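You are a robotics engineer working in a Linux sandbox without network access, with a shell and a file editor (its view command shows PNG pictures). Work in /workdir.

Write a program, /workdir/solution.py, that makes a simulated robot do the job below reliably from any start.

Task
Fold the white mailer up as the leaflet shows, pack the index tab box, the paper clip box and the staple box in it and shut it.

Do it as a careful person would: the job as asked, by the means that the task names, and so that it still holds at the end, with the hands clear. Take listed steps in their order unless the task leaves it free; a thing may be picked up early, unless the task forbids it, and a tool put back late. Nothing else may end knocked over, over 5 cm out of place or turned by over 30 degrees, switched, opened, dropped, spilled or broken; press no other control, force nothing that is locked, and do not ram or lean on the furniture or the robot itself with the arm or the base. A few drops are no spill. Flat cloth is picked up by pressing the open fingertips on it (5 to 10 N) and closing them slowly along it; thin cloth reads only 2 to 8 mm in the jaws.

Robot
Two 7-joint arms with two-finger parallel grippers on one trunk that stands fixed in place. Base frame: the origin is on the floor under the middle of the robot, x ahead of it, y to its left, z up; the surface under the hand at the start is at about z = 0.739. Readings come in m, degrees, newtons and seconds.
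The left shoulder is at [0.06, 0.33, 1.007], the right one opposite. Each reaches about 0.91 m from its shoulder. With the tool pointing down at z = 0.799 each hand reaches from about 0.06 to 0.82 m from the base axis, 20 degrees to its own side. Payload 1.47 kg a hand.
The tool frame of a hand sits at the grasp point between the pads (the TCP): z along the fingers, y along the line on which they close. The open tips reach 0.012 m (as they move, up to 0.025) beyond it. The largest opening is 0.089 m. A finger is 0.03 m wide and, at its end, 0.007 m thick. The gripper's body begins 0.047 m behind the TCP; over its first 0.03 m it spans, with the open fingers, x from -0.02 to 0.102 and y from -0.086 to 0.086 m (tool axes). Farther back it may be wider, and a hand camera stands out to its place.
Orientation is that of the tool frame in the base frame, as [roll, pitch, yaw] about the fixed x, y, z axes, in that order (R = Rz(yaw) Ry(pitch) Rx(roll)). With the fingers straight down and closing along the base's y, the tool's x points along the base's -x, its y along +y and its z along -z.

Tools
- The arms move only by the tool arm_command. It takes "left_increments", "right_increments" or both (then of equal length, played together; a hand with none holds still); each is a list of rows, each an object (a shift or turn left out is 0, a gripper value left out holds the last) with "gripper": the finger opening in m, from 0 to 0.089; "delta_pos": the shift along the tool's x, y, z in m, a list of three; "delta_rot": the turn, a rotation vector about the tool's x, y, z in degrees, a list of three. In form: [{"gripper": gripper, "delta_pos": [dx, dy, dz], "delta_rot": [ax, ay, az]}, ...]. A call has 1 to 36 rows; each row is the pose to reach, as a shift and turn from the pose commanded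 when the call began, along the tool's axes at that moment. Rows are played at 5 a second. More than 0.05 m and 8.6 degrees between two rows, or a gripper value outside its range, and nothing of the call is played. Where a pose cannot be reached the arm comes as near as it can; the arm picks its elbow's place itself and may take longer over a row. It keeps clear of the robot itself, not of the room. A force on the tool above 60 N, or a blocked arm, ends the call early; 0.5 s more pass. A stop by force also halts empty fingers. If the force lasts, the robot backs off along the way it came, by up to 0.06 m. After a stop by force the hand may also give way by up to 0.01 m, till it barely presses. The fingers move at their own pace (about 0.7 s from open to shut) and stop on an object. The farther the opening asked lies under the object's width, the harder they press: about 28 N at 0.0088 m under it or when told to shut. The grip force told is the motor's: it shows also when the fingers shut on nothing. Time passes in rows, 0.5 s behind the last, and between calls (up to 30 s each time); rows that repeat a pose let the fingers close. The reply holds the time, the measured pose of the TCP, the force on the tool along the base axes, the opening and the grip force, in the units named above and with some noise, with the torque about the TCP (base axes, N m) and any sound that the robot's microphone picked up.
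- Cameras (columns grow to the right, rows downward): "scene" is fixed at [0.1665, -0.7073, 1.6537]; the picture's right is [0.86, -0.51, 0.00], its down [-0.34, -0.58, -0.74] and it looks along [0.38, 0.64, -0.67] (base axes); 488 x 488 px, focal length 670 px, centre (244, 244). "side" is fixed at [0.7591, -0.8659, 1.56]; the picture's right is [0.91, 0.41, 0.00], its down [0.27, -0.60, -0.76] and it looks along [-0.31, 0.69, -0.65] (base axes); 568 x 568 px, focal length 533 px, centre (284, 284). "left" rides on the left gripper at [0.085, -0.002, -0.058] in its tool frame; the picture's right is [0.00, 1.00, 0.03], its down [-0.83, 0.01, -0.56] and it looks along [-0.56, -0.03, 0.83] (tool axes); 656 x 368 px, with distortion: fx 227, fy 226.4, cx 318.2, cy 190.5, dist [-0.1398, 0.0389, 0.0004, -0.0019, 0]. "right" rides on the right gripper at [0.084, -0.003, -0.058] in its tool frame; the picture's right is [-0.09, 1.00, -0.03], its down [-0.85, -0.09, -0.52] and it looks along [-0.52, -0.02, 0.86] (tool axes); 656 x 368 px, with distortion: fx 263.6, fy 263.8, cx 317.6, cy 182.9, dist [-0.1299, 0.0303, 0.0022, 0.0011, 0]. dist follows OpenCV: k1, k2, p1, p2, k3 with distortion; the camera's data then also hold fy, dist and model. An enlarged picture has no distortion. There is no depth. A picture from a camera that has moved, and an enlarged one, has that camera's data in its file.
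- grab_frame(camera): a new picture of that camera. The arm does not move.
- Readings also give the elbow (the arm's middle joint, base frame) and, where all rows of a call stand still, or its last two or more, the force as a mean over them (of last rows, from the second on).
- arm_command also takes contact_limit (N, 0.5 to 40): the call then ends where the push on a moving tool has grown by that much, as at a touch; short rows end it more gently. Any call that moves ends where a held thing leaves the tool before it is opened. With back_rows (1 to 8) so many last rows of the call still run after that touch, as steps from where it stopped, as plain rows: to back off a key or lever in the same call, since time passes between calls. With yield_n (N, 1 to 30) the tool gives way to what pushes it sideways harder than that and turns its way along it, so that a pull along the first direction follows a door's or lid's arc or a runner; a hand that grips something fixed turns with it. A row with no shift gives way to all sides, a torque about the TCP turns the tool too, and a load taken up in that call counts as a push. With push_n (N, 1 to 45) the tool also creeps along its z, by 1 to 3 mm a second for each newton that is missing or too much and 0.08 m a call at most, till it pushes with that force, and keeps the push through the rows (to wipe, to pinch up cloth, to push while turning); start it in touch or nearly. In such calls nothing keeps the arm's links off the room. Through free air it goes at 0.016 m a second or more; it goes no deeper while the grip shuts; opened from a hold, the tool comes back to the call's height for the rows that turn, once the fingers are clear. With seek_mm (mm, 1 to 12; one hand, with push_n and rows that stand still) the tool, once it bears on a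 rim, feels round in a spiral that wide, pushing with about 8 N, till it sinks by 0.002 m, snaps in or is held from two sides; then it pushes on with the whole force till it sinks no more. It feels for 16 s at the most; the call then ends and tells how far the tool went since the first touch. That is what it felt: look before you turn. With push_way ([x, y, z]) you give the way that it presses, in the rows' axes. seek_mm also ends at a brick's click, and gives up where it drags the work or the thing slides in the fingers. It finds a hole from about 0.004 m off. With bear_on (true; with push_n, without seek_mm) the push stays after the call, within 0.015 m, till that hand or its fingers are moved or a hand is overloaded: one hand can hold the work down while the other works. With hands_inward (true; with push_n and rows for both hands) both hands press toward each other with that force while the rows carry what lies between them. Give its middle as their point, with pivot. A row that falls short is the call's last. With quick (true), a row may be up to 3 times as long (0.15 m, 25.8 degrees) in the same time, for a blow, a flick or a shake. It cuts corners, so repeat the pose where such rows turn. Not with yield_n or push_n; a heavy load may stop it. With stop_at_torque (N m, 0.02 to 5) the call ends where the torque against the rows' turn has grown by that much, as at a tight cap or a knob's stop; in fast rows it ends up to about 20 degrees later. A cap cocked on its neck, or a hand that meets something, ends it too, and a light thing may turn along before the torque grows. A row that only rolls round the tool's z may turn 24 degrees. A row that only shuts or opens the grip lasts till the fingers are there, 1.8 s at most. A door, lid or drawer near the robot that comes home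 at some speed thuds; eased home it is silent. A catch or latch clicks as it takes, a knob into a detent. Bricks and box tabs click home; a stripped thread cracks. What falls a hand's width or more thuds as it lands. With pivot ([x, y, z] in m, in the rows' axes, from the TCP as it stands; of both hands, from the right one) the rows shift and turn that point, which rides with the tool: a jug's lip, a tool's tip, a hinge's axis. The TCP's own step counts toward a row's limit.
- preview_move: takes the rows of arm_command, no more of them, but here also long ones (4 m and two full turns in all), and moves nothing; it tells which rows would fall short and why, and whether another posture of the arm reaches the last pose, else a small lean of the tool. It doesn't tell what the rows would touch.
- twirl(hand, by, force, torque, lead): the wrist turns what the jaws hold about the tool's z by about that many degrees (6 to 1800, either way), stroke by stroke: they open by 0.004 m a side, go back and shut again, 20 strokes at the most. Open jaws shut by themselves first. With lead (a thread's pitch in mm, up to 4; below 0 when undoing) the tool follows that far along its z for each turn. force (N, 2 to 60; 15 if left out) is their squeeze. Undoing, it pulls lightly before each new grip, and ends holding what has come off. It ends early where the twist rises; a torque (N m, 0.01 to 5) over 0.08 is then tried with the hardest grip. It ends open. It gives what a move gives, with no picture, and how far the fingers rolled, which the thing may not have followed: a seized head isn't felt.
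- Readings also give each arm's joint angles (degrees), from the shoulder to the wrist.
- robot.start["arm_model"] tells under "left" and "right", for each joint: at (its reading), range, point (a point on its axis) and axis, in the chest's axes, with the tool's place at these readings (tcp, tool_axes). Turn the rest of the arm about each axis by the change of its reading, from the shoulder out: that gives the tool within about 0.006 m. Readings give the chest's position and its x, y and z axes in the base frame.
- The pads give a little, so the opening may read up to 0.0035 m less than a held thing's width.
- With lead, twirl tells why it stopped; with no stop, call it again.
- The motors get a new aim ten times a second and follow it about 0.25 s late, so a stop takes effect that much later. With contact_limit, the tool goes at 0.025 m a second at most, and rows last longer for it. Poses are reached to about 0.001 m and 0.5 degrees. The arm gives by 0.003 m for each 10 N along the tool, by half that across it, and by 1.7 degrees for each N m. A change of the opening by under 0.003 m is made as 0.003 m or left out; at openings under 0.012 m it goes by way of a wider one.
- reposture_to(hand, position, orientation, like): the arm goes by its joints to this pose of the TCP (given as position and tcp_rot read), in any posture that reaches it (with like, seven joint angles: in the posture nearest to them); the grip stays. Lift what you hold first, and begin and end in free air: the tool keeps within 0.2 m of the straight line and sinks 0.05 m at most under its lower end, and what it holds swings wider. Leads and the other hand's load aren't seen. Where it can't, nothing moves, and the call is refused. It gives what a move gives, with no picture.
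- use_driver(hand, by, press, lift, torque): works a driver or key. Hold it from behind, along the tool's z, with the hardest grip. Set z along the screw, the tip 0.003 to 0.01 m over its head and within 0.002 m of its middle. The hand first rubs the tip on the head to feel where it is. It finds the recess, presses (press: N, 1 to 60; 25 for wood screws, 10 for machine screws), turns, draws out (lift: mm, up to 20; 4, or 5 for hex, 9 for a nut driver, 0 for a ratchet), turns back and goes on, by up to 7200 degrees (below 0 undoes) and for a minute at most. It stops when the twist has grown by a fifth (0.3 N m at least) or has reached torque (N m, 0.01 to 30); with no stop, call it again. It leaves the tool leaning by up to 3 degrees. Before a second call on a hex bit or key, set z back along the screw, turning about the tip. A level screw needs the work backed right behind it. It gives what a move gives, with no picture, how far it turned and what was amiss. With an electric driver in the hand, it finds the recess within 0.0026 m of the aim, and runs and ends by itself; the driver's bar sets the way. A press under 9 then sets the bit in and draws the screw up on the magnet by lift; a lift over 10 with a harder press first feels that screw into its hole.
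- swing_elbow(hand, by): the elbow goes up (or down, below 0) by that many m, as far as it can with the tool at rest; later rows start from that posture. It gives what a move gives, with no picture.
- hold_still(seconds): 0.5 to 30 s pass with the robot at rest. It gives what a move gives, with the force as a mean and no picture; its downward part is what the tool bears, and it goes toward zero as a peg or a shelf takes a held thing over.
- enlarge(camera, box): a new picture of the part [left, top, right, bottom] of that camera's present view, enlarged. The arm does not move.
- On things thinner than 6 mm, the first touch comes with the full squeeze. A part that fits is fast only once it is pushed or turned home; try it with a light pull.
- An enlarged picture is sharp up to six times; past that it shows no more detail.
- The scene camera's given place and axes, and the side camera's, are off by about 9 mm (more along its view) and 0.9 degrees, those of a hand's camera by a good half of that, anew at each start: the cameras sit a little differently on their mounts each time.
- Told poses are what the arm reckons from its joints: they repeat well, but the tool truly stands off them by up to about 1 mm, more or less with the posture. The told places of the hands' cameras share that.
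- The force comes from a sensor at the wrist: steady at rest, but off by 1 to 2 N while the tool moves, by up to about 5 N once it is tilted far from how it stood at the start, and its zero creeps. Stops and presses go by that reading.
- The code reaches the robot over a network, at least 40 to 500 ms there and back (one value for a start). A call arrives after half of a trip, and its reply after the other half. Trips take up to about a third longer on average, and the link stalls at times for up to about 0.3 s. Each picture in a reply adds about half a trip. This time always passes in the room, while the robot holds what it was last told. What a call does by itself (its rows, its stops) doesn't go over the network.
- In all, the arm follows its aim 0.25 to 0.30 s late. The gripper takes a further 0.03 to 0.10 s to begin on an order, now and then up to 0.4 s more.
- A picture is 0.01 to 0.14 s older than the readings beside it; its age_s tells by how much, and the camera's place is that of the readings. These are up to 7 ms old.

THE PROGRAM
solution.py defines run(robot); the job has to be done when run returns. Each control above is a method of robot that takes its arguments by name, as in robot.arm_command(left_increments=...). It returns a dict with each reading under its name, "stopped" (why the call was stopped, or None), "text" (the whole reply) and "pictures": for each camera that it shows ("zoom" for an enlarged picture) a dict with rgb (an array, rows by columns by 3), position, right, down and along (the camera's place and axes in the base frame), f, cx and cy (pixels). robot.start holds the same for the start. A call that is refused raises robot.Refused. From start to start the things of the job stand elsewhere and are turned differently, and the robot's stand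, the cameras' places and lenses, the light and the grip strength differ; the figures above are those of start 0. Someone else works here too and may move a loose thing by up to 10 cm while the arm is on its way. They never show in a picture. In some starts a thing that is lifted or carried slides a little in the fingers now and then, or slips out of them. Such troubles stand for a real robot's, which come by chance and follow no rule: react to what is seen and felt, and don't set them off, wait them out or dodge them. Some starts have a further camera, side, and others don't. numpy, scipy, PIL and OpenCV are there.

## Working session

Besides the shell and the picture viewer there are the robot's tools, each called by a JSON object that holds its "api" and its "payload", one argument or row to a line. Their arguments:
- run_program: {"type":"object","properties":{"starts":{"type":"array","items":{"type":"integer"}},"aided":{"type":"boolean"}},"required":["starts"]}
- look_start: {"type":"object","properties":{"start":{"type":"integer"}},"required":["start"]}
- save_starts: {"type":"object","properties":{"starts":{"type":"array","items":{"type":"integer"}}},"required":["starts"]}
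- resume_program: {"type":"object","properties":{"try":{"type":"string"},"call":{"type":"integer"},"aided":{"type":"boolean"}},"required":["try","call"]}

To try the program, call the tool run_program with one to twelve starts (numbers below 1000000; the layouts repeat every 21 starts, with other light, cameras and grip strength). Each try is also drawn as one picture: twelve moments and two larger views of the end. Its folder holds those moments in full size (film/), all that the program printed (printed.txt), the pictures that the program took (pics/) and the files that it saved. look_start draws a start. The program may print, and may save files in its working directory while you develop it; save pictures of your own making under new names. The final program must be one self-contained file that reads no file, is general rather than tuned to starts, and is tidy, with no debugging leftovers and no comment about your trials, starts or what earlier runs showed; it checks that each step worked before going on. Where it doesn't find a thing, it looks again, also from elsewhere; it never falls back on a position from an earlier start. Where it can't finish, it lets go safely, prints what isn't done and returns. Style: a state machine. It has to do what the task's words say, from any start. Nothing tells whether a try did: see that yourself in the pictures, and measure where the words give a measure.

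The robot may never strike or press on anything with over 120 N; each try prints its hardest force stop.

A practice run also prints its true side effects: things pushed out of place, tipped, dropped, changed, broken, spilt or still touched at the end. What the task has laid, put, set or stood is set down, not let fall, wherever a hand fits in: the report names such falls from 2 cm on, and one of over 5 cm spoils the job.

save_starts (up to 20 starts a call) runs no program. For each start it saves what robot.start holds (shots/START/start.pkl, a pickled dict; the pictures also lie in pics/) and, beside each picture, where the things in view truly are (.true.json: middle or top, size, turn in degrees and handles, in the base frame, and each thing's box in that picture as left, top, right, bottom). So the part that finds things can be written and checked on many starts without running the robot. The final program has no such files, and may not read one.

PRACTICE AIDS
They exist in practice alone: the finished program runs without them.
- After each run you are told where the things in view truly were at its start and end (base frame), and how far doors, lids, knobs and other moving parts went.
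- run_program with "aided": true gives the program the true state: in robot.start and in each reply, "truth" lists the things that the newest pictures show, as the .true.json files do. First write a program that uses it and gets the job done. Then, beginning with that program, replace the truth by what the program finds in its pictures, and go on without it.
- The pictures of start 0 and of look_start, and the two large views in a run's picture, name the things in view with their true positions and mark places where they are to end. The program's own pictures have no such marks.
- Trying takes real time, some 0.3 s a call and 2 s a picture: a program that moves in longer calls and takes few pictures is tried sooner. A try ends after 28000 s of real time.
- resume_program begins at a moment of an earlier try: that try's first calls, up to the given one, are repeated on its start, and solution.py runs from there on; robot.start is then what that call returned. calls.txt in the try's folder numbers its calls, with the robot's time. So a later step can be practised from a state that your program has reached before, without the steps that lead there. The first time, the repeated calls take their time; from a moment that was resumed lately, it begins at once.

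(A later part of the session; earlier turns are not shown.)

```bash
cd /workdir && cat src/f_fold.py
```

```text
# ---------------------------------------------------------------- bringing the blank into place

PIVOT = np.array([0, 0.04, 0])          # the middle of the smallest circle round the blank
WORK_YAW = 90


def pad_pose(mailer, point, R, outwards, g, side=1):
    """The pose that sets the lower edge of the outer finger's pad at a point."""
    return mailer.pose(point, R, g, Y * g / 2 * np.sign(R[:, 1] @ outwards), side)


def way_to_work_place(scene):
    """The blank at each step of sliding to the work place and then turning there.

    The work place is as near as it can be with the lid's right wing still on the desk."""
    mailer = scene.mailer
    for goal in np.linspace((0.49, -0.01), (0.52, -0.04), 5):
        if scene.plan.read(scene.margin, goal + (-0.185, -0.104)) > 0.01:
            break
    start, turn = mailer.to_base(PIVOT)[:2], wrap(WORK_YAW - mailer['yaw'])
    steps = [(place, 0) for place in np.linspace(start, goal, int(norm(goal - start) / 0.015) + 2)]
    steps += [(goal, angle) for angle in np.linspace(0, turn, int(abs(turn) / 5) + 2)]
    way = []
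    for place, angle in steps:
        x, y = place - (rot(UP, mailer['yaw'] + angle) @ PIVOT)[:2]
        way.append(mailer.altered(dict(x=x, y=y, yaw=mailer['yaw'] + angle)))
    return way


def feel_desk(hands, poses, doubt=0.0014):
    """Lower open fingers till they touch the desk. Returns how far under these poses each went."""
    hands.play({side: [pose._replace(p=pose.p + UP * (doubt + z)) for z in (0.007, 0.002)] for side, pose in poses.items()})
    free = {side: hands[side].force[2] for side in poses}
    depths, feeling = {}, list(poses)
    for depth in np.arange(-doubt, doubt + 0.004, 0.0007):
        depths.update(dict.fromkeys(feeling, depth))
        hands.play({side: [poses[side]._replace(p=poses[side].p - UP * depth)] for side in feeling})
        feeling = [side for side in feeling if hands[side].force[2] - free[side] < 1.2]
        if not feeling:
            return depths
    raise Failure('the fingers did not meet the desk')


def place_blank(scene, hands):
    """Cage the blank between two finger pads in opposite inside corners, and steer it."""
    mailer = scene.mailer

    def cage(blank, side, corner, flips, gap=0, z=0):
        corner = side * np.r_[corner, 0]
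        R = hand_axes(flips[side > 0] - 45 * corner[0] * corner[1], 6, bearing(corner))
        return pad_pose(blank, corner * (0.153 + gap, 0.067 + gap, 0) + UP * z, R, corner, 0.06)

    def workable(*grip):
        return list(takewhile(lambda blank: all(hands[side].reaches(cage(blank, side, *grip)) for side in SIDES)
                              and (blank.axes @ np.r_[grip[0] * np.array([0.153, 0.067]), 0])[1] > 0.05,
                              way_to_work_place(scene)))

    for _ in range(8):
        goal = way_to_work_place(scene)[-1]
        if norm(goal.origin - mailer.origin) < 0.012 and abs(goal['yaw'] - mailer['yaw']) < 4:
            return
        grip = max(product(product(SIDES, SIDES), product((0, 180), repeat=2)), key=lambda grip: (
            len(workable(*grip)),
            -sum(np.dot(hands[side].strain(cage(mailer, side, *grip)), (500, 1)) ** 2 for side in SIDES)))
        scene.turn_hands({side: cage(mailer, side, *grip) for side in SIDES})
        scene.approach(lambda: {side: [cage(mailer, side, *grip, 0.008, z) for z in (0.12, 0.04)] for side in SIDES})
        way = workable(*grip)
        if not way:
            continue
        depths = feel_desk(hands, {side: cage(mailer, side, *grip, 0.008) for side in SIDES}, 0.004)
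        hands.play({side: [cage(blank, side, *grip, 0, 0.0007 - depths[side]) for blank in way] for side in SIDES})
        mailer.state.update(way[-1].state)
        hands.fly({side: [cage(mailer, side, *grip, 0.004), cage(mailer, side, *grip, 0.008, 0.12)] for side in SIDES})
        scene.locate()
    raise Failure('the blank did not come to the work place')


def calibrate(scene, hands):
    """Learn each arm's own error from a touch of the desk, and its camera's from close views of the blank."""
    mailer = scene.mailer

    def by_blank(side, z):
        return pad_pose(mailer, [0.23, -0.1, z], hand_axes(-90, 4, 0), X, 0.06, side)

    scene.turn_hands({side: by_blank(side, 0) for side in SIDES})
    scene.approach(lambda: {side: [by_blank(side, 0.03)] for side in SIDES})
    feel_desk(hands, {side: by_blank(side, 0) for side in SIDES}, 0.004)
    rises = {side: by_blank(side, 0).p[2] - hands[side].pose.p[2] for side in SIDES}
    hands.fly({side: [by_blank(side, 0.03)] for side in SIDES})
    views = []
    for point, axes in (((0.12, -0.02, 0.03), (-90,)), ((0.12, 0.06, 0.05), (0,)), ((0.21, 0.04, 0.1), (-150,)),
                        ((0.16, 0.03, 0.22), (-60, 15, 0)), ((0.21, -0.07, 0.12), (-90, 45, 0))):
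        hands.fly({side: [mailer.pose(point, hand_axes(*axes), side=side)] for side in SIDES})
        views += hands.look(*SIDES)
    before = {side: hands[side].errors[6:].copy() for side in SIDES}
    for side in SIDES:
        hands[side].errors[8] += rises[side]
    fit(mailer, views, dict(x=0.005, y=0.005, yaw=2), (10, 6, 3, 1.5, 1.5), [hands[side].errors for side in SIDES])
    for side, arm in hands.arms.items():
        arm.aim = arm.shifted(arm.errors[6:] - before[side])
    if agreement(mailer, views) < scene.SURE:
        raise Failure('the views of the blank do not agree')


# ---------------------------------------------------------------- folding the tray

def fingertip(mailer, point, normal, R, side=1):
    """Shut fingers that just touch a face at a point."""
    return mailer.pose(point, R, 0, np.r_[-FINGER * np.clip((normal @ R)[:2] * 8, -1, 1), 0], side)


def hold_pose(mailer, side, spot, R, z=0):
    """Shut fingers on the flat board."""
    return mailer.pose([*spot, BOARD + FINGER @ abs(R[2, :2]) + z + 0.08 * sin(mailer['base'])], R, side=side)


def hold_down(scene, hands, side, spot, R):
    scene.mailer.state['base'] = 0
    hands.go(side, *(hold_pose(scene.mailer, side, spot, R, z) for z in (0.008, 0.002, -0.001)), step=0.012)
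    hands.bear_down(side, 38)


def hold_side_panel(scene, hands, side):
    """Let one hand pin the blank down by its flat side panel, and bring the other one to wait."""
    mailer, spot, R = scene.mailer, (0.146, 0), hand_axes(-90, 45, 0)
    if hands[side].bearing_on:
        return
    scene.approach(lambda: {side: [scene.ready(side), hold_pose(mailer, side, spot, R, 0.02)]})
    hold_down(scene, hands, side, spot, R)
    if hands[-side].bearing_on:
        hands.lift_off(-side)
    hands.fly({-side: [scene.ready(-side)]})


class FreeEdge:
    """A panel's edge that lies on the desk, some length outwards from a point of its hinge."""

    def __init__(self, mailer, hinge, outwards, length, camera, g=0.06, lean=4.2):
        self.mailer, self.hinge, self.outwards, self.length, self.g = mailer, np.r_[hinge, 0.], outwards, length, g
        self.R = hand_axes(camera, lean, camera + 90 * np.sign(sin(bearing(outwards) - camera)))

    def pad(self, out, z, angle=0):
        """The pad's lower edge keeps in line with the edge of the panel, which stands at an angle."""
        axis = np.cross(self.R[:, 0], rot(np.cross(self.outwards, UP), angle) @ self.R[:, 0])
        R = from_rotvec(np.degrees(axis)) @ self.R
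        return pad_pose(self.mailer, self.hinge + self.outwards * out + UP * z, R, self.outwards, self.g)

    def hover(self, z):
        return self.pad(self.length + 0.007, z)

    def pry(self, hands, side, push, top, slant=0):
        """Press the pad on the edge, towards the hinge, and lift the panel by friction.

        slant: how far the edge's normal points along x."""
        arm = hands[side]

        def radial(angle):
            return self.outwards * cos(angle) + UP * sin(angle)

        def pressing(angle, force):
            lift = radial(angle + 90) * min(0.2, angle * 0.017) / self.length
            radius = self.length - 0.001 * min(angle / 30, 1) ** 2 - 0.00017 * force
            pose = self.pad(radius * cos(angle), radius * sin(angle), angle)
            return pose._replace(p=pose.p + arm.give(self.mailer.axes @ (lift - (radial(angle) + X * slant) * force)))

        free = arm.force
        self.hinge[2] -= feel_desk(hands, {side: self.hover(0)})[side] + 0.0002
        hands.go(side, pressing(0, 0), pressing(0, push / 2))
        for angles, force in ((0,), push + 1), ((0,), push + 1), ((1, 2), push), ((5, 9, 14), push), ((19, 24), push):
            hands.go(side, *(pressing(angle, force) for angle in angles))
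            felt = (arm.force - free) @ self.mailer.axes @ radial(angles[-1])
            self.length -= np.clip((force - felt) * 0.0006, -0.002, 0.002)
        hands.go(side, *(pressing(angle, push * (1.35 - angle / 80)) for angle in np.linspace(30, top, 4)))
        z = self.length * sin(top * 0.45)
        hands.go(side, pressing(top * 0.85, push * 0.4), pressing(top * 0.65, push / 4), pressing(top / 2, 0),
                 self.pad(self.length + 0.01, z), self.pad(self.length + 0.01, z + 0.03))
        arm.settle()


def pry_wall(scene, hands, edge, *how):
    """Pry a long wall up while the other hand pins the base down."""
    spot, R = (0, 0.03), hand_axes(-90, 35, 0)
    if not hands[1].bearing_on:
        scene.turn_hands({1: scene.ready(1), -1: edge.hover(0)})
        scene.approach(lambda: {1: [hold_pose(scene.mailer, 1, spot, R, 0.02)], -1: [edge.hover(0.08)]})
        hold_down(scene, hands, 1, spot, R)
    scene.approach(lambda: {-1: [edge.hover(0.08), edge.hover(0.025)]})
    edge.pry(hands, -1, *how)
    hands.fly({-1: [edge.hover(0.1)]})


def lift_front(scene, hands):
    """Raise the front wall's edge far enough for a finger to get behind it."""
    pry_wall(scene, hands, FreeEdge(scene.mailer, (-0.04, -0.054), -Y, 0.065, 180), 11.5, 52)
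    scene.check({'front': (14, 8, 60)})


def lift_back(scene, hands):
    """The same for the back wall, which is lifted with the lid by a wing's edge."""
    def lifted():
        return scene.mailer['back'] + 0.58 * scene.mailer['lid'] > 7

    if lifted():
        return
    pry_wall(scene, hands, FreeEdge(scene.mailer, (-0.104, 0.054), Y, 0.155, 196, 0.08, 3), 7.5, 54, -0.36)
    scene.mailer.state.update(back=12, lid=6)
    hold_side_panel(scene, hands, -1)
    scene.locate(('back', 'lid'))
    if not lifted():
        raise Failure('it has slipped off the finger')


def sweep_wall(scene, hands, way, length, keys):
    """Fold a long wall well past upright with shut fingers and hold it there, for it springs back.

    Each key holds the wall's angle, the finger's x, its depth under the edge and its two leans."""
    arm, out, wall = hands[-1], way * Y, 'back' if way > 0 else 'front'

    def finger(angle, x, depth, lean, sideways, press=0):
        R = rot(X, -way * lean) @ hand_axes(180, sideways, 0)
        radial, normal = out * cos(angle) + UP * sin(angle), out * sin(angle) - UP * cos(angle)
        edge = np.array([x, way * 0.054, BOARD / 2]) + radial * length + normal * BOARD / 2
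        upwards = out * sin(lean) + UP * cos(lean) if angle < 90 - lean else radial
        return scene.mailer.pose(edge - upwards * depth + (out * cos(lean) - UP * sin(lean)) * (FINGER[1] - press), R)

    keys = [key for key in keys if key[0] > scene.mailer[wall] - 7]
    angle, x, depth, lean, sideways = keys[0][:5]
    above = finger(angle, x, depth, lean, sideways, -0.015)
    above = above._replace(p=above.p + UP * 0.06)
    hands.fly({-1: [above._replace(g=arm.aim.g), above, finger(angle, x, depth - 0.003, lean, sideways, -0.012)]})
    hands.go(-1, *(finger(*key) for key in keys), finger(151, *keys[-1][1:]), step=0.04)
    hands.wait(10)
    back = [key[:5] for key in keys[::-1] if key[0] > 72] + [(68, *keys[0][1:5])]
    hands.go(-1, *(finger(*key) for key in back))
    hands.fly({-1: [arm.shifted(UP * (0.1 if way > 0 else 0.045))]})
    scene.mailer.state.update({(wall + ' ear', side): -4 for side in SIDES})


def fold_back(scene, hands):
    hold_side_panel(scene, hands, 1)
    keys = [(angle, 0.112, min(angle / 700, 0.018), 25, 10) for angle in (9, 17, 26, 35, 45, 55, 65, 77, 89, 101)]
    keys += [(112, 0.105, 0.025, 25, 5), (122, 0.075, 0.04, 22, 0), (129, 0.045, 0.07, 17, 0),
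             (135, 0.02, 0.103, 10, 0), (146, 0.02, 0.106, 5, 0)]
    sweep_wall(scene, hands, 1, 0.157, keys)
    hands.fly({-1: [scene.mailer.pose(point, hand_axes(180)) for point in ([0.05, -0.05, 0.26], [-0.03, -0.135, 0.12])]})
    scene.check({'back': (83, 62, 100), 'lid': (8, -10, 30)})
    scene.mailer.locked.add('base')


def fold_front(scene, hands):
    hold_side_panel(scene, hands, 1)
    sweep_wall(scene, hands, -1, 0.065, [(angle, 0.03, min(0.008 + angle / 15000, 0.012), 7, -20, 0.001)
                                        for angle in range(14, 147, 12)])
    hands.fly({-1: [scene.mailer.pose([-0.19, -0.1, 0.13], hand_axes(-110)), scene.ready(-1)]})
    scene.check({'front': (83, 62, 100)})


def fold_ears(scene, hands, side):
    """Fold both ears of a side flat against their walls, from where they spring back to square."""
    mailer, R = scene.mailer, hand_axes(-90, 45, 0)
    hold_side_panel(scene, hands, -side)
    for wall, way, tilts in ('front', -1, (10, 0, 0, 0)), ('back', 1, (-10, 0, 2, 24)):
        upright = max(mailer[wall], 76)
        up, inwards = way * Y * cos(upright) + UP * sin(upright), UP * cos(upright) - way * Y * sin(upright)

        def finger(angle, gap=0):
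            tilted = rot(X, np.interp(angle, (0, 50, 115, 170), tilts)) @ R
            behind = X * sin(angle) - inwards * cos(angle)
            point = ((0.0905, way * 0.054, 0) + up * 0.008 + (X * cos(angle) + inwards * sin(angle)) * 0.037
                     + behind * (FINGER @ abs(behind @ tilted)[:2] + BOARD / 2 + gap))
            point[2] = 0.011 + 0.05 * cos(upright) * max(0, sin(angle))
            return mailer.pose(point, tilted, side=side)

        start = mailer[wall + ' ear', side] - 4
        if start > 76:
            continue
        way_in = [[0.17, way * 0.02, 0.03]] + [[0.17, way * 0.09, 0.03], [0.145, way * 0.095, 0.02]] * int(start < 20)
        scene.approach(lambda: {side: [mailer.pose(point, R, side=side) for point in way_in]})
        hands.go(side, finger(start, 0.01), *map(finger, np.linspace(start, 116, 9)))
        mailer.state[wall + ' ear', side] = 124
        with suppress(Failure):
            scene.locate()
        hands.go(side, *map(finger, (131, 146, 161, 176, 176)))
        hands.go(side, *map(finger, (161, 135)),
                 *(mailer.pose(point, R, side=side) for point in ([0.075, 0, 0.05], [0.09, 0, 0.072], [0.13, 0, 0.065])))
    hands.fly({side: [scene.ready(side)]})
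    scene.check({'front': (77, 46, 95), 'back': (77, 46, 95),
                 ('front ear', side): (89, 78, 115), ('back ear', side): (89, 78, 115)})


def lift_side(scene, hands, side):
    """Pry a side's edge off the desk."""
    if sum(scene.mailer[panel, side] for panel in ('outer', 'rim', 'inner')) > 14:
        return
    edge = FreeEdge(scene.mailer, (side * 0.162, -0.025), side * X, 0.07, -90)
    scene.approach(lambda: {side: [edge.hover(0.08), edge.hover(0.02)]})
    edge.pry(hands, side, 8, 55)
    scene.check({('inner', side): (19, 11, 70)})


class EarGrip:
    """The right hand's jaws, level on the slanting tops of its ears. Closing, they draw the long walls up."""

    def __init__(self, scene, hands):
        self.scene, self.hands, self.force = scene, hands, 25
        self.drawn = None

    def take(self):
        self.hands.lift_off(-1)
        self.scene.approach(lambda: {-1: [
            self.scene.mailer.pose([0.17, 0, 0.07], hand_axes(-90, 45, 0), side=-1),
            self.pose(self.walls(), 0, (0.05, 0, 0.03)), self.pose(self.walls(), 0, UP * 0.012)]})
        self.drawn = self.walls()
        self.hands.go(-1, *(self.pose(self.drawn, force) for force in np.linspace(-2, self.force, 4)))

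    def release(self):
        if self.drawn is not None:
            self.drawn = None
            self.hands.lift_off(-1)
            self.hands.fly({-1: [self.hands[-1].shifted(self.scene.mailer.axes @ X * -0.06)]})

    def walls(self):
        return np.array([self.scene.mailer['front'], self.scene.mailer['back']])

    def pose(self, walls, force, shift=0):
        """The ears are met high on the slant and far from the fingertips, which would curl inwards."""
        a, b = np.c_[[0.0905] * 2, (0.054 + 0.058 * cos(walls) - 0.032 * sin(walls)) * (-1, 1),
                     BOARD / 2 + 0.058 * sin(walls) + 0.032 * cos(walls)] + shift
        R = rot(X, bearing((b - a)[1:])) @ hand_axes(180, 86, 0)
        pose = self.scene.mailer.pose((a + b) / 2, R, min(norm(b - a) - 2 * FINGER[1], WIDEST), (-0.014, 0, -0.023), -1)
        return pose._replace(p=pose.p + self.hands[-1].give(-UP * force))

    def draw(self, goal, leeway):
        """Draw till the front and the back wall are seen to stand at these angles."""
        if self.drawn is None:
            self.take()
        for _ in range(5):
            self.scene.check({wall: (self.scene.mailer[wall], 46, 100) for wall in ('front', 'back')})
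            lack = goal - self.walls()
            if abs(lack).max() < leeway:
                return
            steps = np.linspace(self.drawn, np.minimum(self.drawn + 0.85 * lack, 99), max(int(abs(lack.sum()) / 5), 1) + 1)
            self.hands.go(-1, *(self.pose(walls, self.force) for walls in steps[1:]))
            self.drawn = steps[-1]
            self.scene.mailer.state.update(front=goal[0], back=goal[1])


def at_side(mailer, side, x, z, lean, g):
    """The pose that puts the inner fingertip at a place by a side, with the wrist leaning outwards."""
    return pad_pose(mailer, [x, -0.014, z], rot(Y, lean) @ hand_axes(-90, 7, -90), -X, g, side)


def round_hinge(mailer, side, z, angle, radius, lean=40, g=0):
    """The fingertip at a place about the side's lower or upper hinge, which is at height z."""
    return at_side(mailer, side, 0.093 + radius * cos(angle), z + radius * sin(angle), lean, g)


def roll_pose(mailer, side, angle, lean, radius=0.05):
    """One finger keeps the outer wall upright while the other holds the inner wall at an angle."""
    top = np.array([0.093, 0.067])
    rim = 90 + np.interp(angle, (180, 225), (55, 80))
    normal, closing = np.array([sin(angle), -cos(angle)]), np.array([-cos(lean), sin(lean)])
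    x, z = inner = (top + 0.0065 * np.array([cos(rim), sin(rim)]) + radius * np.array([cos(angle), sin(angle)])
                    + normal * (BOARD / 2 + 0.005 * max(0, -normal @ closing)))
    g = max((inner - top) @ closing + BOARD / 2, (top[0] - x + BOARD / 2) / cos(lean))
    return at_side(mailer, side, x, z, lean, g)


def astride(mailer, side, x, z, g):
    """The jaws across a side wall."""
    return mailer.pose([x, -0.012, z], hand_axes(-90, 7, -90), g, side=side)


def raise_side(scene, hands, side):
    """Take a side up on shut fingers. They keep near its edge, so that only the lowest crease yields."""
    mailer = scene.mailer
    at = partial(round_hinge, mailer, side, 0)
    hands.fly({side: [at(30, 0.17, g=hands[side].aim.g), at(19, 0.187), at(10, 0.18)]})
    hands.go(side, at(3, 0.157), at(2.8, 0.147), at(3, 0.136), at(8.5, 0.1305), at(19, 0.127), at(29, 0.125),
             at(40, 0.122), at(52, 0.122), step=0.014)
    if hands.go(side, *(at(angle, 0.122) for angle in range(64, 101, 12)), step=0.014, contact_limit=12):
        hands.go(side, at(55, 0.135), step=0.014)
        raise Failure('the rising side has caught on something')
    hands.go(side, at(89, 0.091), step=0.014)
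    mailer.state.update({('rim', side): 5, ('inner', side): 22})
    scene.check({('outer', side): (88, 65, 115)})


def sprung(mailer, side):
    """Whether a side has been rolled and has come open again."""
    return mailer['rim', side] + mailer['inner', side] > 55


def fold_rim(scene, hands, side):
    """Fold the first of the two creases on top, which takes a push close to it, and let the side spring back."""
    at = partial(round_hinge, scene.mailer, side, 0.067)
    hands.go(side, at(100, 0.017), at(116, 0.018), at(132, 0.018), at(148, 0.019))
    hands.go(side, at(164, 0.02), at(180, 0.021, 32), at(200, 0.024, 20))
    hands.go(side, at(170, 0.021, 32), at(110, 0.014), at(15, 0.035), at(-3, 0.087, 35), step=0.014)


def roll_side(scene, hands, side):
    """Push a side upright with open jaws and roll its inner wall over the ears. Returns whether that is down."""
    mailer, arm = scene.mailer, hands[side]
    at = partial(at_side, mailer, side, lean=35, g=0.055)
    hands.fly({side: [at(0.17, max(mailer.to_own(arm.tip())[2], 0.062)), at(0.18, 0.062), at(0.18, 0.062)]})
    hands.go(side, at(0.115, 0.064), at(0.085, 0.072), at(0.05, 0.076), at(0.043, 0.066, lean=22),
             roll_pose(mailer, side, 198, 12), step=0.012)
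    for keys in ((210, 8), (225, 4)), ((240, 0), (252, 0)):
        hands.go(side, *(roll_pose(mailer, side, *key) for key in keys))
        if arm.pose.g > arm.aim.g + 0.01 or arm.pose.p[2] > arm.aim.p[2] + 0.007:
            hands.go(side, at(0.04, 0.07, lean=12, g=0.075), at(0.05, 0.1, lean=12, g=WIDEST))
            return False
    return True


def pinch_side(scene, hands, side):
    """Pinch the inner wall upright. Returns whether its tabs have caught."""
    mailer, arm = scene.mailer, hands[side]
    wall, thickness = partial(astride, mailer, side), 0.024
    hands.go(side, wall(0.08, 0.025, 0.034), wall(0.08, 0.009, 0.034))
    for _ in range(6):
        hands.go(side, *[wall(0.0945 - max(thickness - 0.014, 0.0095) / 2, 0.009, 0)] * 2)
        thickness = min(arm.pose.g, 0.03)
        hands.go(side, wall(0.0945 - thickness / 2, 0.009, thickness + 0.004))
        if thickness < 0.0105:
            break
    hands.go(side, wall(0.088, 0.013, 0.032), wall(0.082, 0.016, 0.05), wall(0.082, 0.016, 0.05), wall(0.082, 0.083, 0.05))
    angles = {('outer', side): 90, ('rim', side): 80, ('inner', side): 100}
    mailer.state.update(angles)
    scene.locate(angles)
    return sum(mailer[name] for name in angles) > 250 or 'click' in hands.heard


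def lock_side(scene, hands, side, grip=None):
    """Roll a side and press its tabs into their slots."""
    mailer, arm = scene.mailer, hands[side]
    wall = partial(astride, mailer, side, 0.088)
    for attempt in range(3):
        hands.heard = ''
        if grip:
            grip.draw((86.7, 87.7), 1.3)
        if not attempt and not sprung(mailer, side):
            fold_rim(scene, hands, side)
        if roll_side(scene, hands, side) and pinch_side(scene, hands, side):
            hands.go(side, *[wall(0.083, 0)] * 3, wall(0.072, 0))
            hands.go(side, arm.shifted(arm.give(-UP * 42)), step=0.003)
            hands.go(side, wall(0.07, 0), wall(0.086, 0))
            if 'click' in hands.heard:
                return mailer.lock({'front': 89, 'back': 89, ('front ear', side): 90, ('back ear', side): 90,
                                    ('outer', side): 90, ('rim', side): 94, ('inner', side): 86})
        hands.fly({side: [wall(0.14, arm.aim.g)]})
        scene.check({('outer', side): (52, 10, 100), ('rim', side): (46, -30, 130), ('inner', side): (56, 10, 130)})
    raise Failure('the tabs did not click home')


def on_wall(mailer, side, gap, out=0):
    return fingertip(mailer, [0.092 + out, -0.015, 0.0685 + gap], UP, hand_axes(-90, 50, 0), side)


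def hold_wall(scene, hands, side, force):
    """Pin the tray down by the top of a finished side wall."""
    arm = hands[side]
    scene.approach(lambda: {side: [on_wall(scene.mailer, side, 0.013, 0.005)]})
    hands.go(side, on_wall(scene.mailer, side, 0.002), step=0.008)
    hands.go(side, arm.shifted(arm.give(-UP * force) - UP * 0.002), step=0.005)


def spread_ears(scene, hands, side):
    """Open the jaws between a side's ears, so that they stand inside the line of the outer wall."""
    def between(x, z, g):
        return scene.mailer.pose([x, 0, z], hand_axes(180, 70, 0), g, side=side)

    hands.fly({side: [between(0.125, 0.06, 0.01), between(0.115, 0.028, 0.01)]})
    hands.go(side, *(between(x, 0.028, g) for x, g in (
        (0.09, 0.01), (0.075, 0.02), (0.06, 0.04), (0.058, 0.06), (0.058, 0.08), (0.058, WIDEST), (0.058, WIDEST),
        (0.058, 0.04), (0.075, 0.02), (0.115, 0.02))), between(0.15, 0.07, 0.02))


def push_lid_back(scene, hands):
    """A lid that leans over the tray has its wing in the way of the rising side."""
    def finger(x, y):
        return scene.mailer.pose([x, y, 0.21], hand_axes(180, 15, -70), side=-1)

    hands.fly({-1: [finger(0.15, -0.02), finger(0, 0.005)]})
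    hands.go(-1, finger(0, 0.08), step=0.015)
    hands.wait(5)
    hands.fly({-1: [finger(0, 0.005), finger(0.15, -0.02), scene.ready(-1)]})
    scene.check({'lid': (2, -15, 8)})


def fold_first_side(scene, hands):
    """The rim comes down only if both long walls stand within two degrees or so of their final angle."""
    hold_side_panel(scene, hands, -1)
    lift_side(scene, hands, 1)
    grip = EarGrip(scene, hands)
    grip.draw((80, 81), 4)
    if not sprung(scene.mailer, 1):
        raise_side(scene, hands, 1)
    lock_side(scene, hands, 1, grip)
    grip.release()


def fold_second_side(scene, hands):
    hold_wall(scene, hands, 1, 36)
    if not sprung(scene.mailer, -1):
        if scene.mailer['outer', -1] < 10:
            spread_ears(scene, hands, -1)
        push_lid_back(scene, hands)
        lift_side(scene, hands, -1)
        raise_side(scene, hands, -1)
    lock_side(scene, hands, -1)
    hands.lift_off(1)


def check_pinch(hands, *sides):
    if not all(hands[side].pinches() for side in sides):
        raise Failure('the jaws have missed the board')


def place_tray(scene, hands):
    """Draw the tray nearer by a side wall, to where both hands reach round the lid."""
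    mailer = scene.mailer
    wall = partial(astride, mailer, 1, 0.09)
    scene.approach(lambda: {1: [wall(0.09, 0.035)], -1: [scene.ready(-1)]})
    hands.go(1, wall(0.04, 0.035), wall(0.04, 0.035), wall(0.04, 0), wall(0.04, 0))
    check_pinch(hands, 1)
    mailer.state.update(x=0.45, y=0, yaw=WORK_YAW)
    hands.go(1, wall(0.042, 0), wall(0.04, 0), wall(0.04, 0.035), wall(0.09, 0.035))
    hands.fly({1: [scene.ready(1)]})
    scene.locate()
```

```bash
cd /workdir && cat src/g_pack.py src/h_lid.py
```

```text
# ---------------------------------------------------------------- the small boxes

CARRY = 0.035                           # how far a box is lifted on its way over the desk
SPARE, GRIP = 0.022, -0.001             # the opening less a box's width, on the way to it and holding it
PACK_LEAN = 6                           # keeps the wrist off the open lid
CAMERA_BLOCK = ((0.02, -0.025, -0.13), (0.125, 0.025, -0.04))


class Grasp(namedtuple('Grasp', 'side camera lean tilt offset')):
    """A way to take a box: the camera's bearing from its length, the wrist's lean towards the
    camera and its tilt across, and the fingers' offset towards the camera."""

    def width(self, box):
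        return box.size[0 if self.camera % 180 else 1]

    def pose(self, box, spare=0, lift=0):
        turn = rot(UP, self.camera)
        R = turn @ rot(X, self.tilt) @ hand_axes(0, self.lean, 0)
        z = (0.002 if self.tilt else 0.0045) + FINGER[0] * abs(R[2, 0]) + (self.width(box) / 2 + 0.012) * abs(R[2, 1])
        pose = box.pose(turn @ X * self.offset + UP * (z + lift), R, self.width(box))
        return pose._replace(g=min(pose.g + spare, WIDEST))


PACKING_GRASPS = [Grasp(side, camera, PACK_LEAN, 0, 0.012) for side, camera in product(SIDES, (0, 180))]
ALL_GRASPS = [Grasp(side, camera, lean, tilt, offset * np.sign(lean)) for side, camera, lean, tilt, offset in product(
    SIDES, (0, 90, 180, 270), (20, 10, 0, -10, -20, -30, -40, -50, -56), (0, -8, 8), (-0.008, 0.012))]


def best_grasp(scene, hands, box, grasps):
    """The easiest of these grasps that is within reach and clear of the other things, or None."""
    others = [scene.mailer] + [other for other in scene.boxes.values() if other.name != box.name]
    points = np.concatenate([thing.edges()[0] for thing in others])
    points = points[points[:, 2] > scene.mailer['z'] + 0.005]
    costs = {}
    for grasp in grasps:
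        arm, pose = hands[grasp.side], grasp.pose(box, SPARE)
        if not arm.reaches(pose) or grasp.width(box) > 0.076:
            continue
        local = (points - pose.p) @ pose.R
        if not any(((local > low) & (local < high)).all(axis=1).any() for low, high in [*hand_blocks(pose.g), CAMERA_BLOCK]):
            stretch, roll = arm.strain(pose)
            room = scene.plan.read(scene.margin, pose.p + np.array([X * 0.11, Y * 0.08, Y * -0.08]) @ pose.R.T).min()
            costs[grasp] = (abs(grasp.lean) / 30 + abs(grasp.tilt) / 4 + grasp.camera % 180 / 120 + roll / 150
                            + 5 * abs(stretch - 0.3) + 15 * abs(grasp.offset) + 30 * max(0, 0.04 - room))
    return min(costs, key=costs.get, default=None)


def work_zone(scene):
    """For each cell of the plan, its distance from the room that the mailer and the hands need."""
    mailer = scene.mailer
    if mailer['back'] > 45:
        return scene.plan.distance_to([mailer.to_base([(x, y, 0) for x, y in product((-0.2, 0.2), (-0.1, 0.3))])])
    way = way_to_work_place(scene)
    level_hand = way[-1].to_base([(x, y, 0) for x, y in product((-0.33, 0), (-0.05, 0.05))])
    return scene.plan.distance_to([level_hand] + [blank.outline() for blank in way])


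def parking_place(scene, hands, box, grasp):
    """The box on the nearest free patch of desk from where it can be packed later."""
    plan, arm = scene.plan, hands[grasp.side]
    apart = plan.distance_to(other.outline() for other in scene.boxes.values() if other.name != box.name)
    radius = norm(box.size[:2]) / 2
    lack = (np.maximum(radius + 0.048 - work_zone(scene), 0) + np.maximum(radius + 0.055 - apart, 0)
            + np.maximum(radius + 0.03 - scene.margin, 0) * 2)[::2, ::2].ravel()
    places = plan.points[::2, ::2].reshape(-1, 3)
    for place in places[np.argsort(norm(places - box.origin) + 30 * lack)]:
        turn = bearing(place - arm.shoulder) - bearing(box.origin - arm.shoulder)
        parked = box.altered(dict(zip('xyz', place), yaw=box['yaw'] + turn))
        out = min(norm((place - hands[side].shoulder)[:2]) for side in SIDES)
        if 0.3 < out < 0.65 and arm.reaches(grasp.pose(parked)):
            return parked
    raise Failure('there is no room to put the %s aside' % box.name)


def rest(side):
    return Pose(np.array([0.38, side * 0.42, 1.0]), hand_axes(0), 0)


def round_tray(scene, side, point, pose):
    """A pose at the tray's front corner, if the way to or from a point beside the tray calls for it."""
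    x, y, _ = scene.mailer.to_own(point)
    if scene.mailer['back'] < 45 or y < -0.15:
        return []
    return [pose._replace(p=np.r_[scene.mailer.to_base([np.sign(x) * 0.27, -0.16, 0])[:2], pose.p[2]])]


def reach_for(scene, hands, name, grasps):
    """Bring open jaws round a box, and follow it if it is moved. Returns the grasp, or None."""
    def has_stayed():
        found = scene.boxes[name]
        found.state['yaw'] = box['yaw'] + wrap(2 * (found['yaw'] - box['yaw'])) / 2
        return norm(found.to_base(X / 20) - box.to_base(X / 20)) < 0.008

    grasp = None
    for _ in range(7):
        box = scene.boxes[name]
        last, grasp = grasp, grasp and best_grasp(scene, hands, box, [grasp]) or best_grasp(scene, hands, box, grasps)
        if not grasp:
            return None
        side = grasp.side
        if grasp != last:
            scene.rise()
            hands.fly({-side: [rest(-side)]})
            hands.unwind(side, hands[side].drawn_in(grasp.pose(box, SPARE, scene.headroom() - box['z'])))
        hands.fly({side: [grasp.pose(box, SPARE, 0.05)]})
        if not scene.locate_box(name, hands.look(side)):
            scene.rise()
            grasp = None
            if not any(scene.locate_box(name, views) for views in scene.look_round()):
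                raise Failure('the %s is not to be seen' % name)
        elif has_stayed():
            box = scene.boxes[name]
            hands.fly({side: [grasp.pose(box, SPARE, 0.022)]})
            blocked = hands.go(side, grasp.pose(box, SPARE), step=0.005, contact_limit=5)
            if scene.locate_box(name, hands.look(side)) and has_stayed() and not blocked:
                scene.boxes[name] = box.altered(dict(scale=max(box['scale'], scene.boxes[name]['scale'])))
                return grasp
            hands.fly({side: [grasp.pose(box, SPARE, 0.05)]})
    raise Failure('the jaws did not get round the %s' % name)


def pick_up(hands, box, grasp):
    """The jaws close in small steps till they just hold the box, for a firm grip would crush it."""
    arm, felt = hands[grasp.side], []
    for spare in np.arange(0.0033, -0.006, -0.0003):
        hands.go(grasp.side, *(grasp.pose(box, spare + more) for more in (0.004, 0, 0)))
        if felt or arm.squeeze > 0.5:
            felt.append(arm.squeeze > 1.4)
        if arm.squeeze > 1.4 and (len(felt) > 3 or sum(felt) > 1):
            box.state['scale'] *= (arm.aim.g - GRIP) / grasp.width(box)
            return hands.go(grasp.side, grasp.pose(box, GRIP, CARRY), step=0.015, carrying=True)
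    raise Failure('the fingers missed the %s' % box.name)


def set_down(hands, box, grasp):
    """Lower the box till it bears on what is under it, and open the fingers."""
    arm = hands[grasp.side]
    hands.go(grasp.side, grasp.pose(box, GRIP, 0.007), step=0.015, carrying=True)
    hands.go(grasp.side, grasp.pose(box, GRIP, -0.005), step=0.0015, carrying=True, contact_limit=3)
    hands.go(grasp.side, arm.shifted(0, grasp.width(box) + 0.01))


def park(scene, hands, name):
    grasp = reach_for(scene, hands, name, ALL_GRASPS)
    if not grasp:
        raise Failure('the %s is out of reach' % name)
    box = scene.boxes[name]
    parked = parking_place(scene, hands, box, grasp)
    pick_up(hands, box, grasp)
    parked.state['scale'] = box['scale']
    hands.go(grasp.side, grasp.pose(parked, GRIP, CARRY), carrying=True)
    set_down(hands, parked, grasp)
    scene.boxes[name] = parked
    hands.fly({grasp.side: [grasp.pose(parked, 0.01, 0.06)]})
    if not scene.locate_box(name, hands.look(grasp.side)):
        raise Failure('the %s is not where it was put' % name)


def make_room(scene, hands):
    """Move the boxes that lie where the blank or the hands have to go, or too far off to be packed."""
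    for _ in range(6):
        zone = work_zone(scene)
        in_the_way = [box for box in scene.boxes.values() if scene.plan.read(zone, box.outline()).min() < 0.025
                      or not best_grasp(scene, hands, box, PACKING_GRASPS)]
        if not in_the_way:
            return scene.rise()
        park(scene, hands, max(in_the_way, key=lambda box: bool(best_grasp(scene, hands, box, ALL_GRASPS))).name)
    raise Failure('a box stays in the way')


def stack_height(scene):
    return BOARD + sum(box['height'] * box['scale'] for box in scene.packed)


def in_tray(scene, box):
    return (abs(scene.mailer.to_own(box.origin)[:2]) < (0.08, 0.05)).all()


def lies_packed(scene, hands, name, side):
    """Look into the tray: does the box lie there, and leave the wings and the tuck flap their room?"""
    mailer = scene.mailer
    above = partial(mailer.pose, R=hand_axes(-90, PACK_LEAN, -90), g=0.06)
    hands.fly({side: [above([0, -0.03, 0.116])]})
    scene.locate()
    hands.fly({side: [above([0, -0.11, 0.166])]})
    for z in stack_height(scene), BOARD:
        likely = scene.boxes[name].altered(dict(zip('xyz', mailer.to_base(UP * z)), yaw=mailer['yaw'] + 90))
        box = find_box(likely, scene.views, mailer)
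        if sureness(box, scene.views, mailer) > scene.SURE and in_tray(scene, box):
            scene.boxes[name] = box
            x, y, _ = mailer.to_own(box.edges()[0]).T
            return abs(x).max() < 0.075 and y.min() > -0.048
    return False


def lower_into_tray(scene, hands, name, grasp):
    """Stack the held box in the middle of the tray, with its length from front to back."""
    mailer, box, side, floor = scene.mailer, scene.boxes[name], grasp.side, stack_height(scene)
    back = min(0.05 - box.size[0] / 2, 0.006)          # the tuck flap needs a gap at the front

    def at(y, z):
        return box.altered(dict(zip('xyz', mailer.to_base([0, y, z])), yaw=mailer['yaw'] - 90 - grasp.camera))

    if not in_tray(scene, box):
        before_tray = grasp.pose(at(-0.13, CARRY), GRIP)
        hands.go(side, *round_tray(scene, side, box.origin, before_tray), before_tray, grasp.pose(at(-0.12, 0.078), GRIP),
                 carrying=True)
    for _ in range(3):
        hands.go(side, grasp.pose(at(-0.003, 0.078), GRIP), carrying=True)
        seen = at(-0.003, 0.078)
        held = seen.origin
        scene.locate()
        fit(seen, scene.views[SIDES.index(side):][:1], dict(x=0.004, y=0.004), (16, 8, 3), behind=mailer)
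        grasp = grasp._replace(offset=grasp.offset + (seen.origin - held) @ mailer.axes[:, 1])
        hands.go(side, grasp.pose(at(-0.001, 0.074), GRIP), step=0.01, carrying=True)
        if not hands.go(side, grasp.pose(at(0, 0.055), GRIP), grasp.pose(at(back, floor + 0.007), GRIP),
                        step=0.005, carrying=True, contact_limit=8) or hands[side].tip()[2] < mailer['z'] + floor + 0.02:
            set_down(hands, at(back, floor), grasp)
            return hands.fly({side: [grasp.pose(at(y, z), 0.01) for y, z in ((back, floor + 0.02), (-0.005, 0.075))]})
    hands.go(side, *(grasp.pose(at(y, 0.078), GRIP) for y in (0, -0.16)), carrying=True)
    scene.boxes[name] = at(-0.16, 0)
    set_down(hands, scene.boxes[name], grasp)
    raise Failure('it catches on the tray')


def pack(scene, hands, name):
    if name in scene.carried:
        scene.turn_hands({1: scene.mailer.pose([0.2, -0.11, 0], hand_axes(-90))})
        hands.fly({1: [scene.mailer.pose([0, -0.11, 0.166], hand_axes(-90))]})
    if name not in scene.carried or not lies_packed(scene, hands, name, 1):
        grasp = reach_for(scene, hands, name, PACKING_GRASPS)
        if not grasp and not in_tray(scene, scene.boxes[name]):
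            park(scene, hands, name)
            grasp = reach_for(scene, hands, name, PACKING_GRASPS)
        if not grasp:
            raise Failure('it cannot be taken from above')
        pick_up(hands, scene.boxes[name], grasp)
        scene.carried.add(name)
        lower_into_tray(scene, hands, name, grasp)
        if not lies_packed(scene, hands, name, grasp.side):
            raise Failure('it is not seen in its place')
    scene.packed.append(scene.boxes[name])


# ---------------------------------------------------------------- the lid

HALF_SHUT = 42                          # the wings are in the tray and the tuck flap still swings free


def on_lid(lid, x, along, under=0):
    """A point by the lid, which leans forward by this angle."""
    return (0, 0.055, 0.067) + rot(X, lid) @ (x, -under, along)


def on_tuck(lid, tuck, x, along, over=0):
    return on_lid(lid, x, 0.1038 + along * cos(tuck) + over * sin(tuck), along * sin(tuck) - over * cos(tuck))


def wing_pose(mailer, side, lid, wing, g, up=0, out=0):
    point = on_lid(lid, 0.0825 + 0.036 * cos(wing) + out, 0.066 + up, 0.036 * sin(wing))
    return mailer.pose(point, rot(X, lid) @ hand_axes(-wing), g, side=side)


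def saddle(mailer, lid, tuck, on=0.055, out=0.042, gap=0, x=0.01):
    """Open jaws astride the tuck flap's crease: one fingertip on the lid, the other on the flap."""
    a, b = on_lid(lid, x, on, -BOARD / 2), on_tuck(lid, tuck, x, out, BOARD / 2)
    R = rot(X, bearing(((b - a)[2], (a - b)[1])) - 90) @ hand_axes(0)
    return mailer.pose((a + b) / 2 - R[:, 2] * gap, R, min(norm(b - a), WIDEST))


def fold_wings(scene, hands):
    """Pinch both wings, turn them in and lead them into the tray with the lid half shut."""
    mailer = scene.mailer

    def both(*keys):
        return {side: [wing_pose(mailer, side, lid, max(wing, mailer['wing', side]), *more) for lid, wing, *more in keys]
                for side in SIDES}

    scene.turn_hands({side: mailer.pose([0.2, -0.08, 0], hand_axes(-90), side=side) for side in SIDES})
    scene.approach(lambda: {side: [scene.ready(side)] for side in SIDES})
    start = mailer['lid'] + mailer['back'] - 90
    if start > 36 or mailer['tuck'] > 20:
        return
    hands.fly({side: [mailer.pose([0.15, -0.03, 0.19], hand_axes(-60), 0.04, side=side), *way]
               for side, way in both((start, 0, 0.04, 0.045)).items()})
    hands.play(both((start, 0, 0.04, 0.02), (start, 0, 0.04), (start, 0, 0), (start, 0, 0)))
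    check_pinch(hands, *SIDES)
    hands.play(both(*((start, wing, 0) for wing in np.linspace(8, 97, 12))))
    hands.play(both(*((lid, 97, 0) for lid in np.linspace(start, HALF_SHUT + 1, 8))))
    mailer.state.update({'back': 91, 'lid': HALF_SHUT, ('wing', 1): 90, ('wing', -1): 90})


def tucked(mailer):
    _, y, z = on_tuck(mailer['lid'], mailer['tuck'], 0, 0.06)
    return y > -0.062 and z < 0.06


def fold_tuck(scene, hands):
    """Fold the tuck flap with the right hand and pass it to the left. One holds the mailer throughout."""
    mailer = scene.mailer

    def off_wing(side):
        hands.go(side, *(wing_pose(mailer, side, HALF_SHUT, 92, *key)
                         for key in ((0,), (0.016,), (0.016, 0.035), (0.016, 0.04, 0.08))))

    def pinch(lid, tuck, g, x=0.058):
        R = rot(X, min(lid + tuck, 122)) @ hand_axes(180, 90, 0)
        return mailer.pose(on_tuck(lid, tuck, x, 0.034), R, g, side=-1)

    if tucked(mailer):
        return
    by_wings = hands[1].pinches()
    if by_wings:
        off_wing(-1)
    else:
        hold_wall(scene, hands, 1, 30)
    lid, start = mailer['lid'], max(mailer['tuck'], 0)
    g = 0.05 - 0.03 * sin(start)
    hands.fly({-1: [pinch(lid, start, g, x) for x in (0.16, 0.1 if by_wings else 0.115)]})
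    scene.locate()
    hands.go(-1, *(pinch(lid, start, opening) for opening in (g, 0, 0)))
    check_pinch(hands, -1)
    if by_wings:
        off_wing(1)
    else:
        hands.go(-1, *(pinch(angle, start, 0) for angle in np.linspace(lid, HALF_SHUT, 6)))
        hands.lift_off(1)
    astride_crease = partial(saddle, mailer, HALF_SHUT, out=0.036)
    hands.fly({1: [mailer.pose([0.17, -0.02, 0.18], hand_axes(-45)), astride_crease(start, gap=0.04, x=0.08),
                   astride_crease(start, gap=0.015)]})
    hands.go(1, astride_crease(start))
    mailer.state.update(lid=HALF_SHUT, tuck=72)
    mailer.lock({('wing', side): 88.5 for side in SIDES})
    angles = np.linspace(start + 8, 80, 11)
    hands.play({1: [astride_crease(tuck - 8) for tuck in angles], -1: [pinch(HALF_SHUT, tuck, 0) for tuck in angles]})
    hands.go(1, saddle(mailer, HALF_SHUT, 80))
    hands.go(-1, pinch(HALF_SHUT, 80, 0.014))
    hands.go(-1, pinch(HALF_SHUT, 80, 0.014, 0.1))
    hands.fly({-1: [on_wall(mailer, -1, 0.03, 0.03)._replace(g=0.014)]})


def tuck_in(scene, hands):
    """Lead the tuck flap in behind the front wall, and the lid on till it stays down."""
    mailer = scene.mailer

    def on_top(lid, gap=0):
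        return pad_pose(mailer, on_lid(lid, 0.01, 0.06, -BOARD / 2) + UP * gap, hand_axes(0, 20, -90), Y, 0.07)

    hold_wall(scene, hands, -1, 32)
    if tucked(mailer):
        return
    hands.go(1, *(saddle(mailer, *key) for key in ((44, 88), (46, 96), (48, 104), (50, 111))), step=0.012)
    mailer.state.update(lid=48, tuck=110)
    scene.locate()
    hands.go(1, *(saddle(mailer, *key) for key in (
        (50, 111), (54, 112, 0.057), (58, 112, 0.059, 0.04), (62, 111, 0.06, 0.037), (68, 106, 0.06, 0.031),
        (71, 102, 0.06, 0.028), (74, 98, 0.06, 0.025))))
    hands.go(1, *map(on_top, (78, 82, 86)))
    hands.fly({1: [on_top(86, 0.025), on_top(86, 0.09)]})
    mailer.state.update(lid=80, tuck=98)
    scene.locate(['lid'])
    if not tucked(mailer):
        raise Failure('it stays outside the front wall')


def press_lid(scene, hands):
    mailer = scene.mailer

    def finger(lid, gap, x=0):
        return fingertip(mailer, on_lid(lid, x, 0.085, -BOARD / 2 - gap), rot(X, lid) @ Y, hand_axes(0))

    hands.fly({1: [finger(mailer['lid'], gap) for gap in (0.05, 0.045, 0.04, 0.02)]})
    hands.go(1, *(finger(lid, -0.002) for lid in np.linspace(min(mailer['lid'], 85), 90, 6)))
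    hands.go(1, finger(90, -0.009), step=0.002)
    hands.go(1, finger(90, 0), finger(90, 0.05, 0.05))
    hands.lift_off(-1)
    hands.fly({side: [scene.ready(side)] for side in SIDES})
    mailer.state.update(tuck=90)
    scene.check({'lid': (90, 85, 100)})
```

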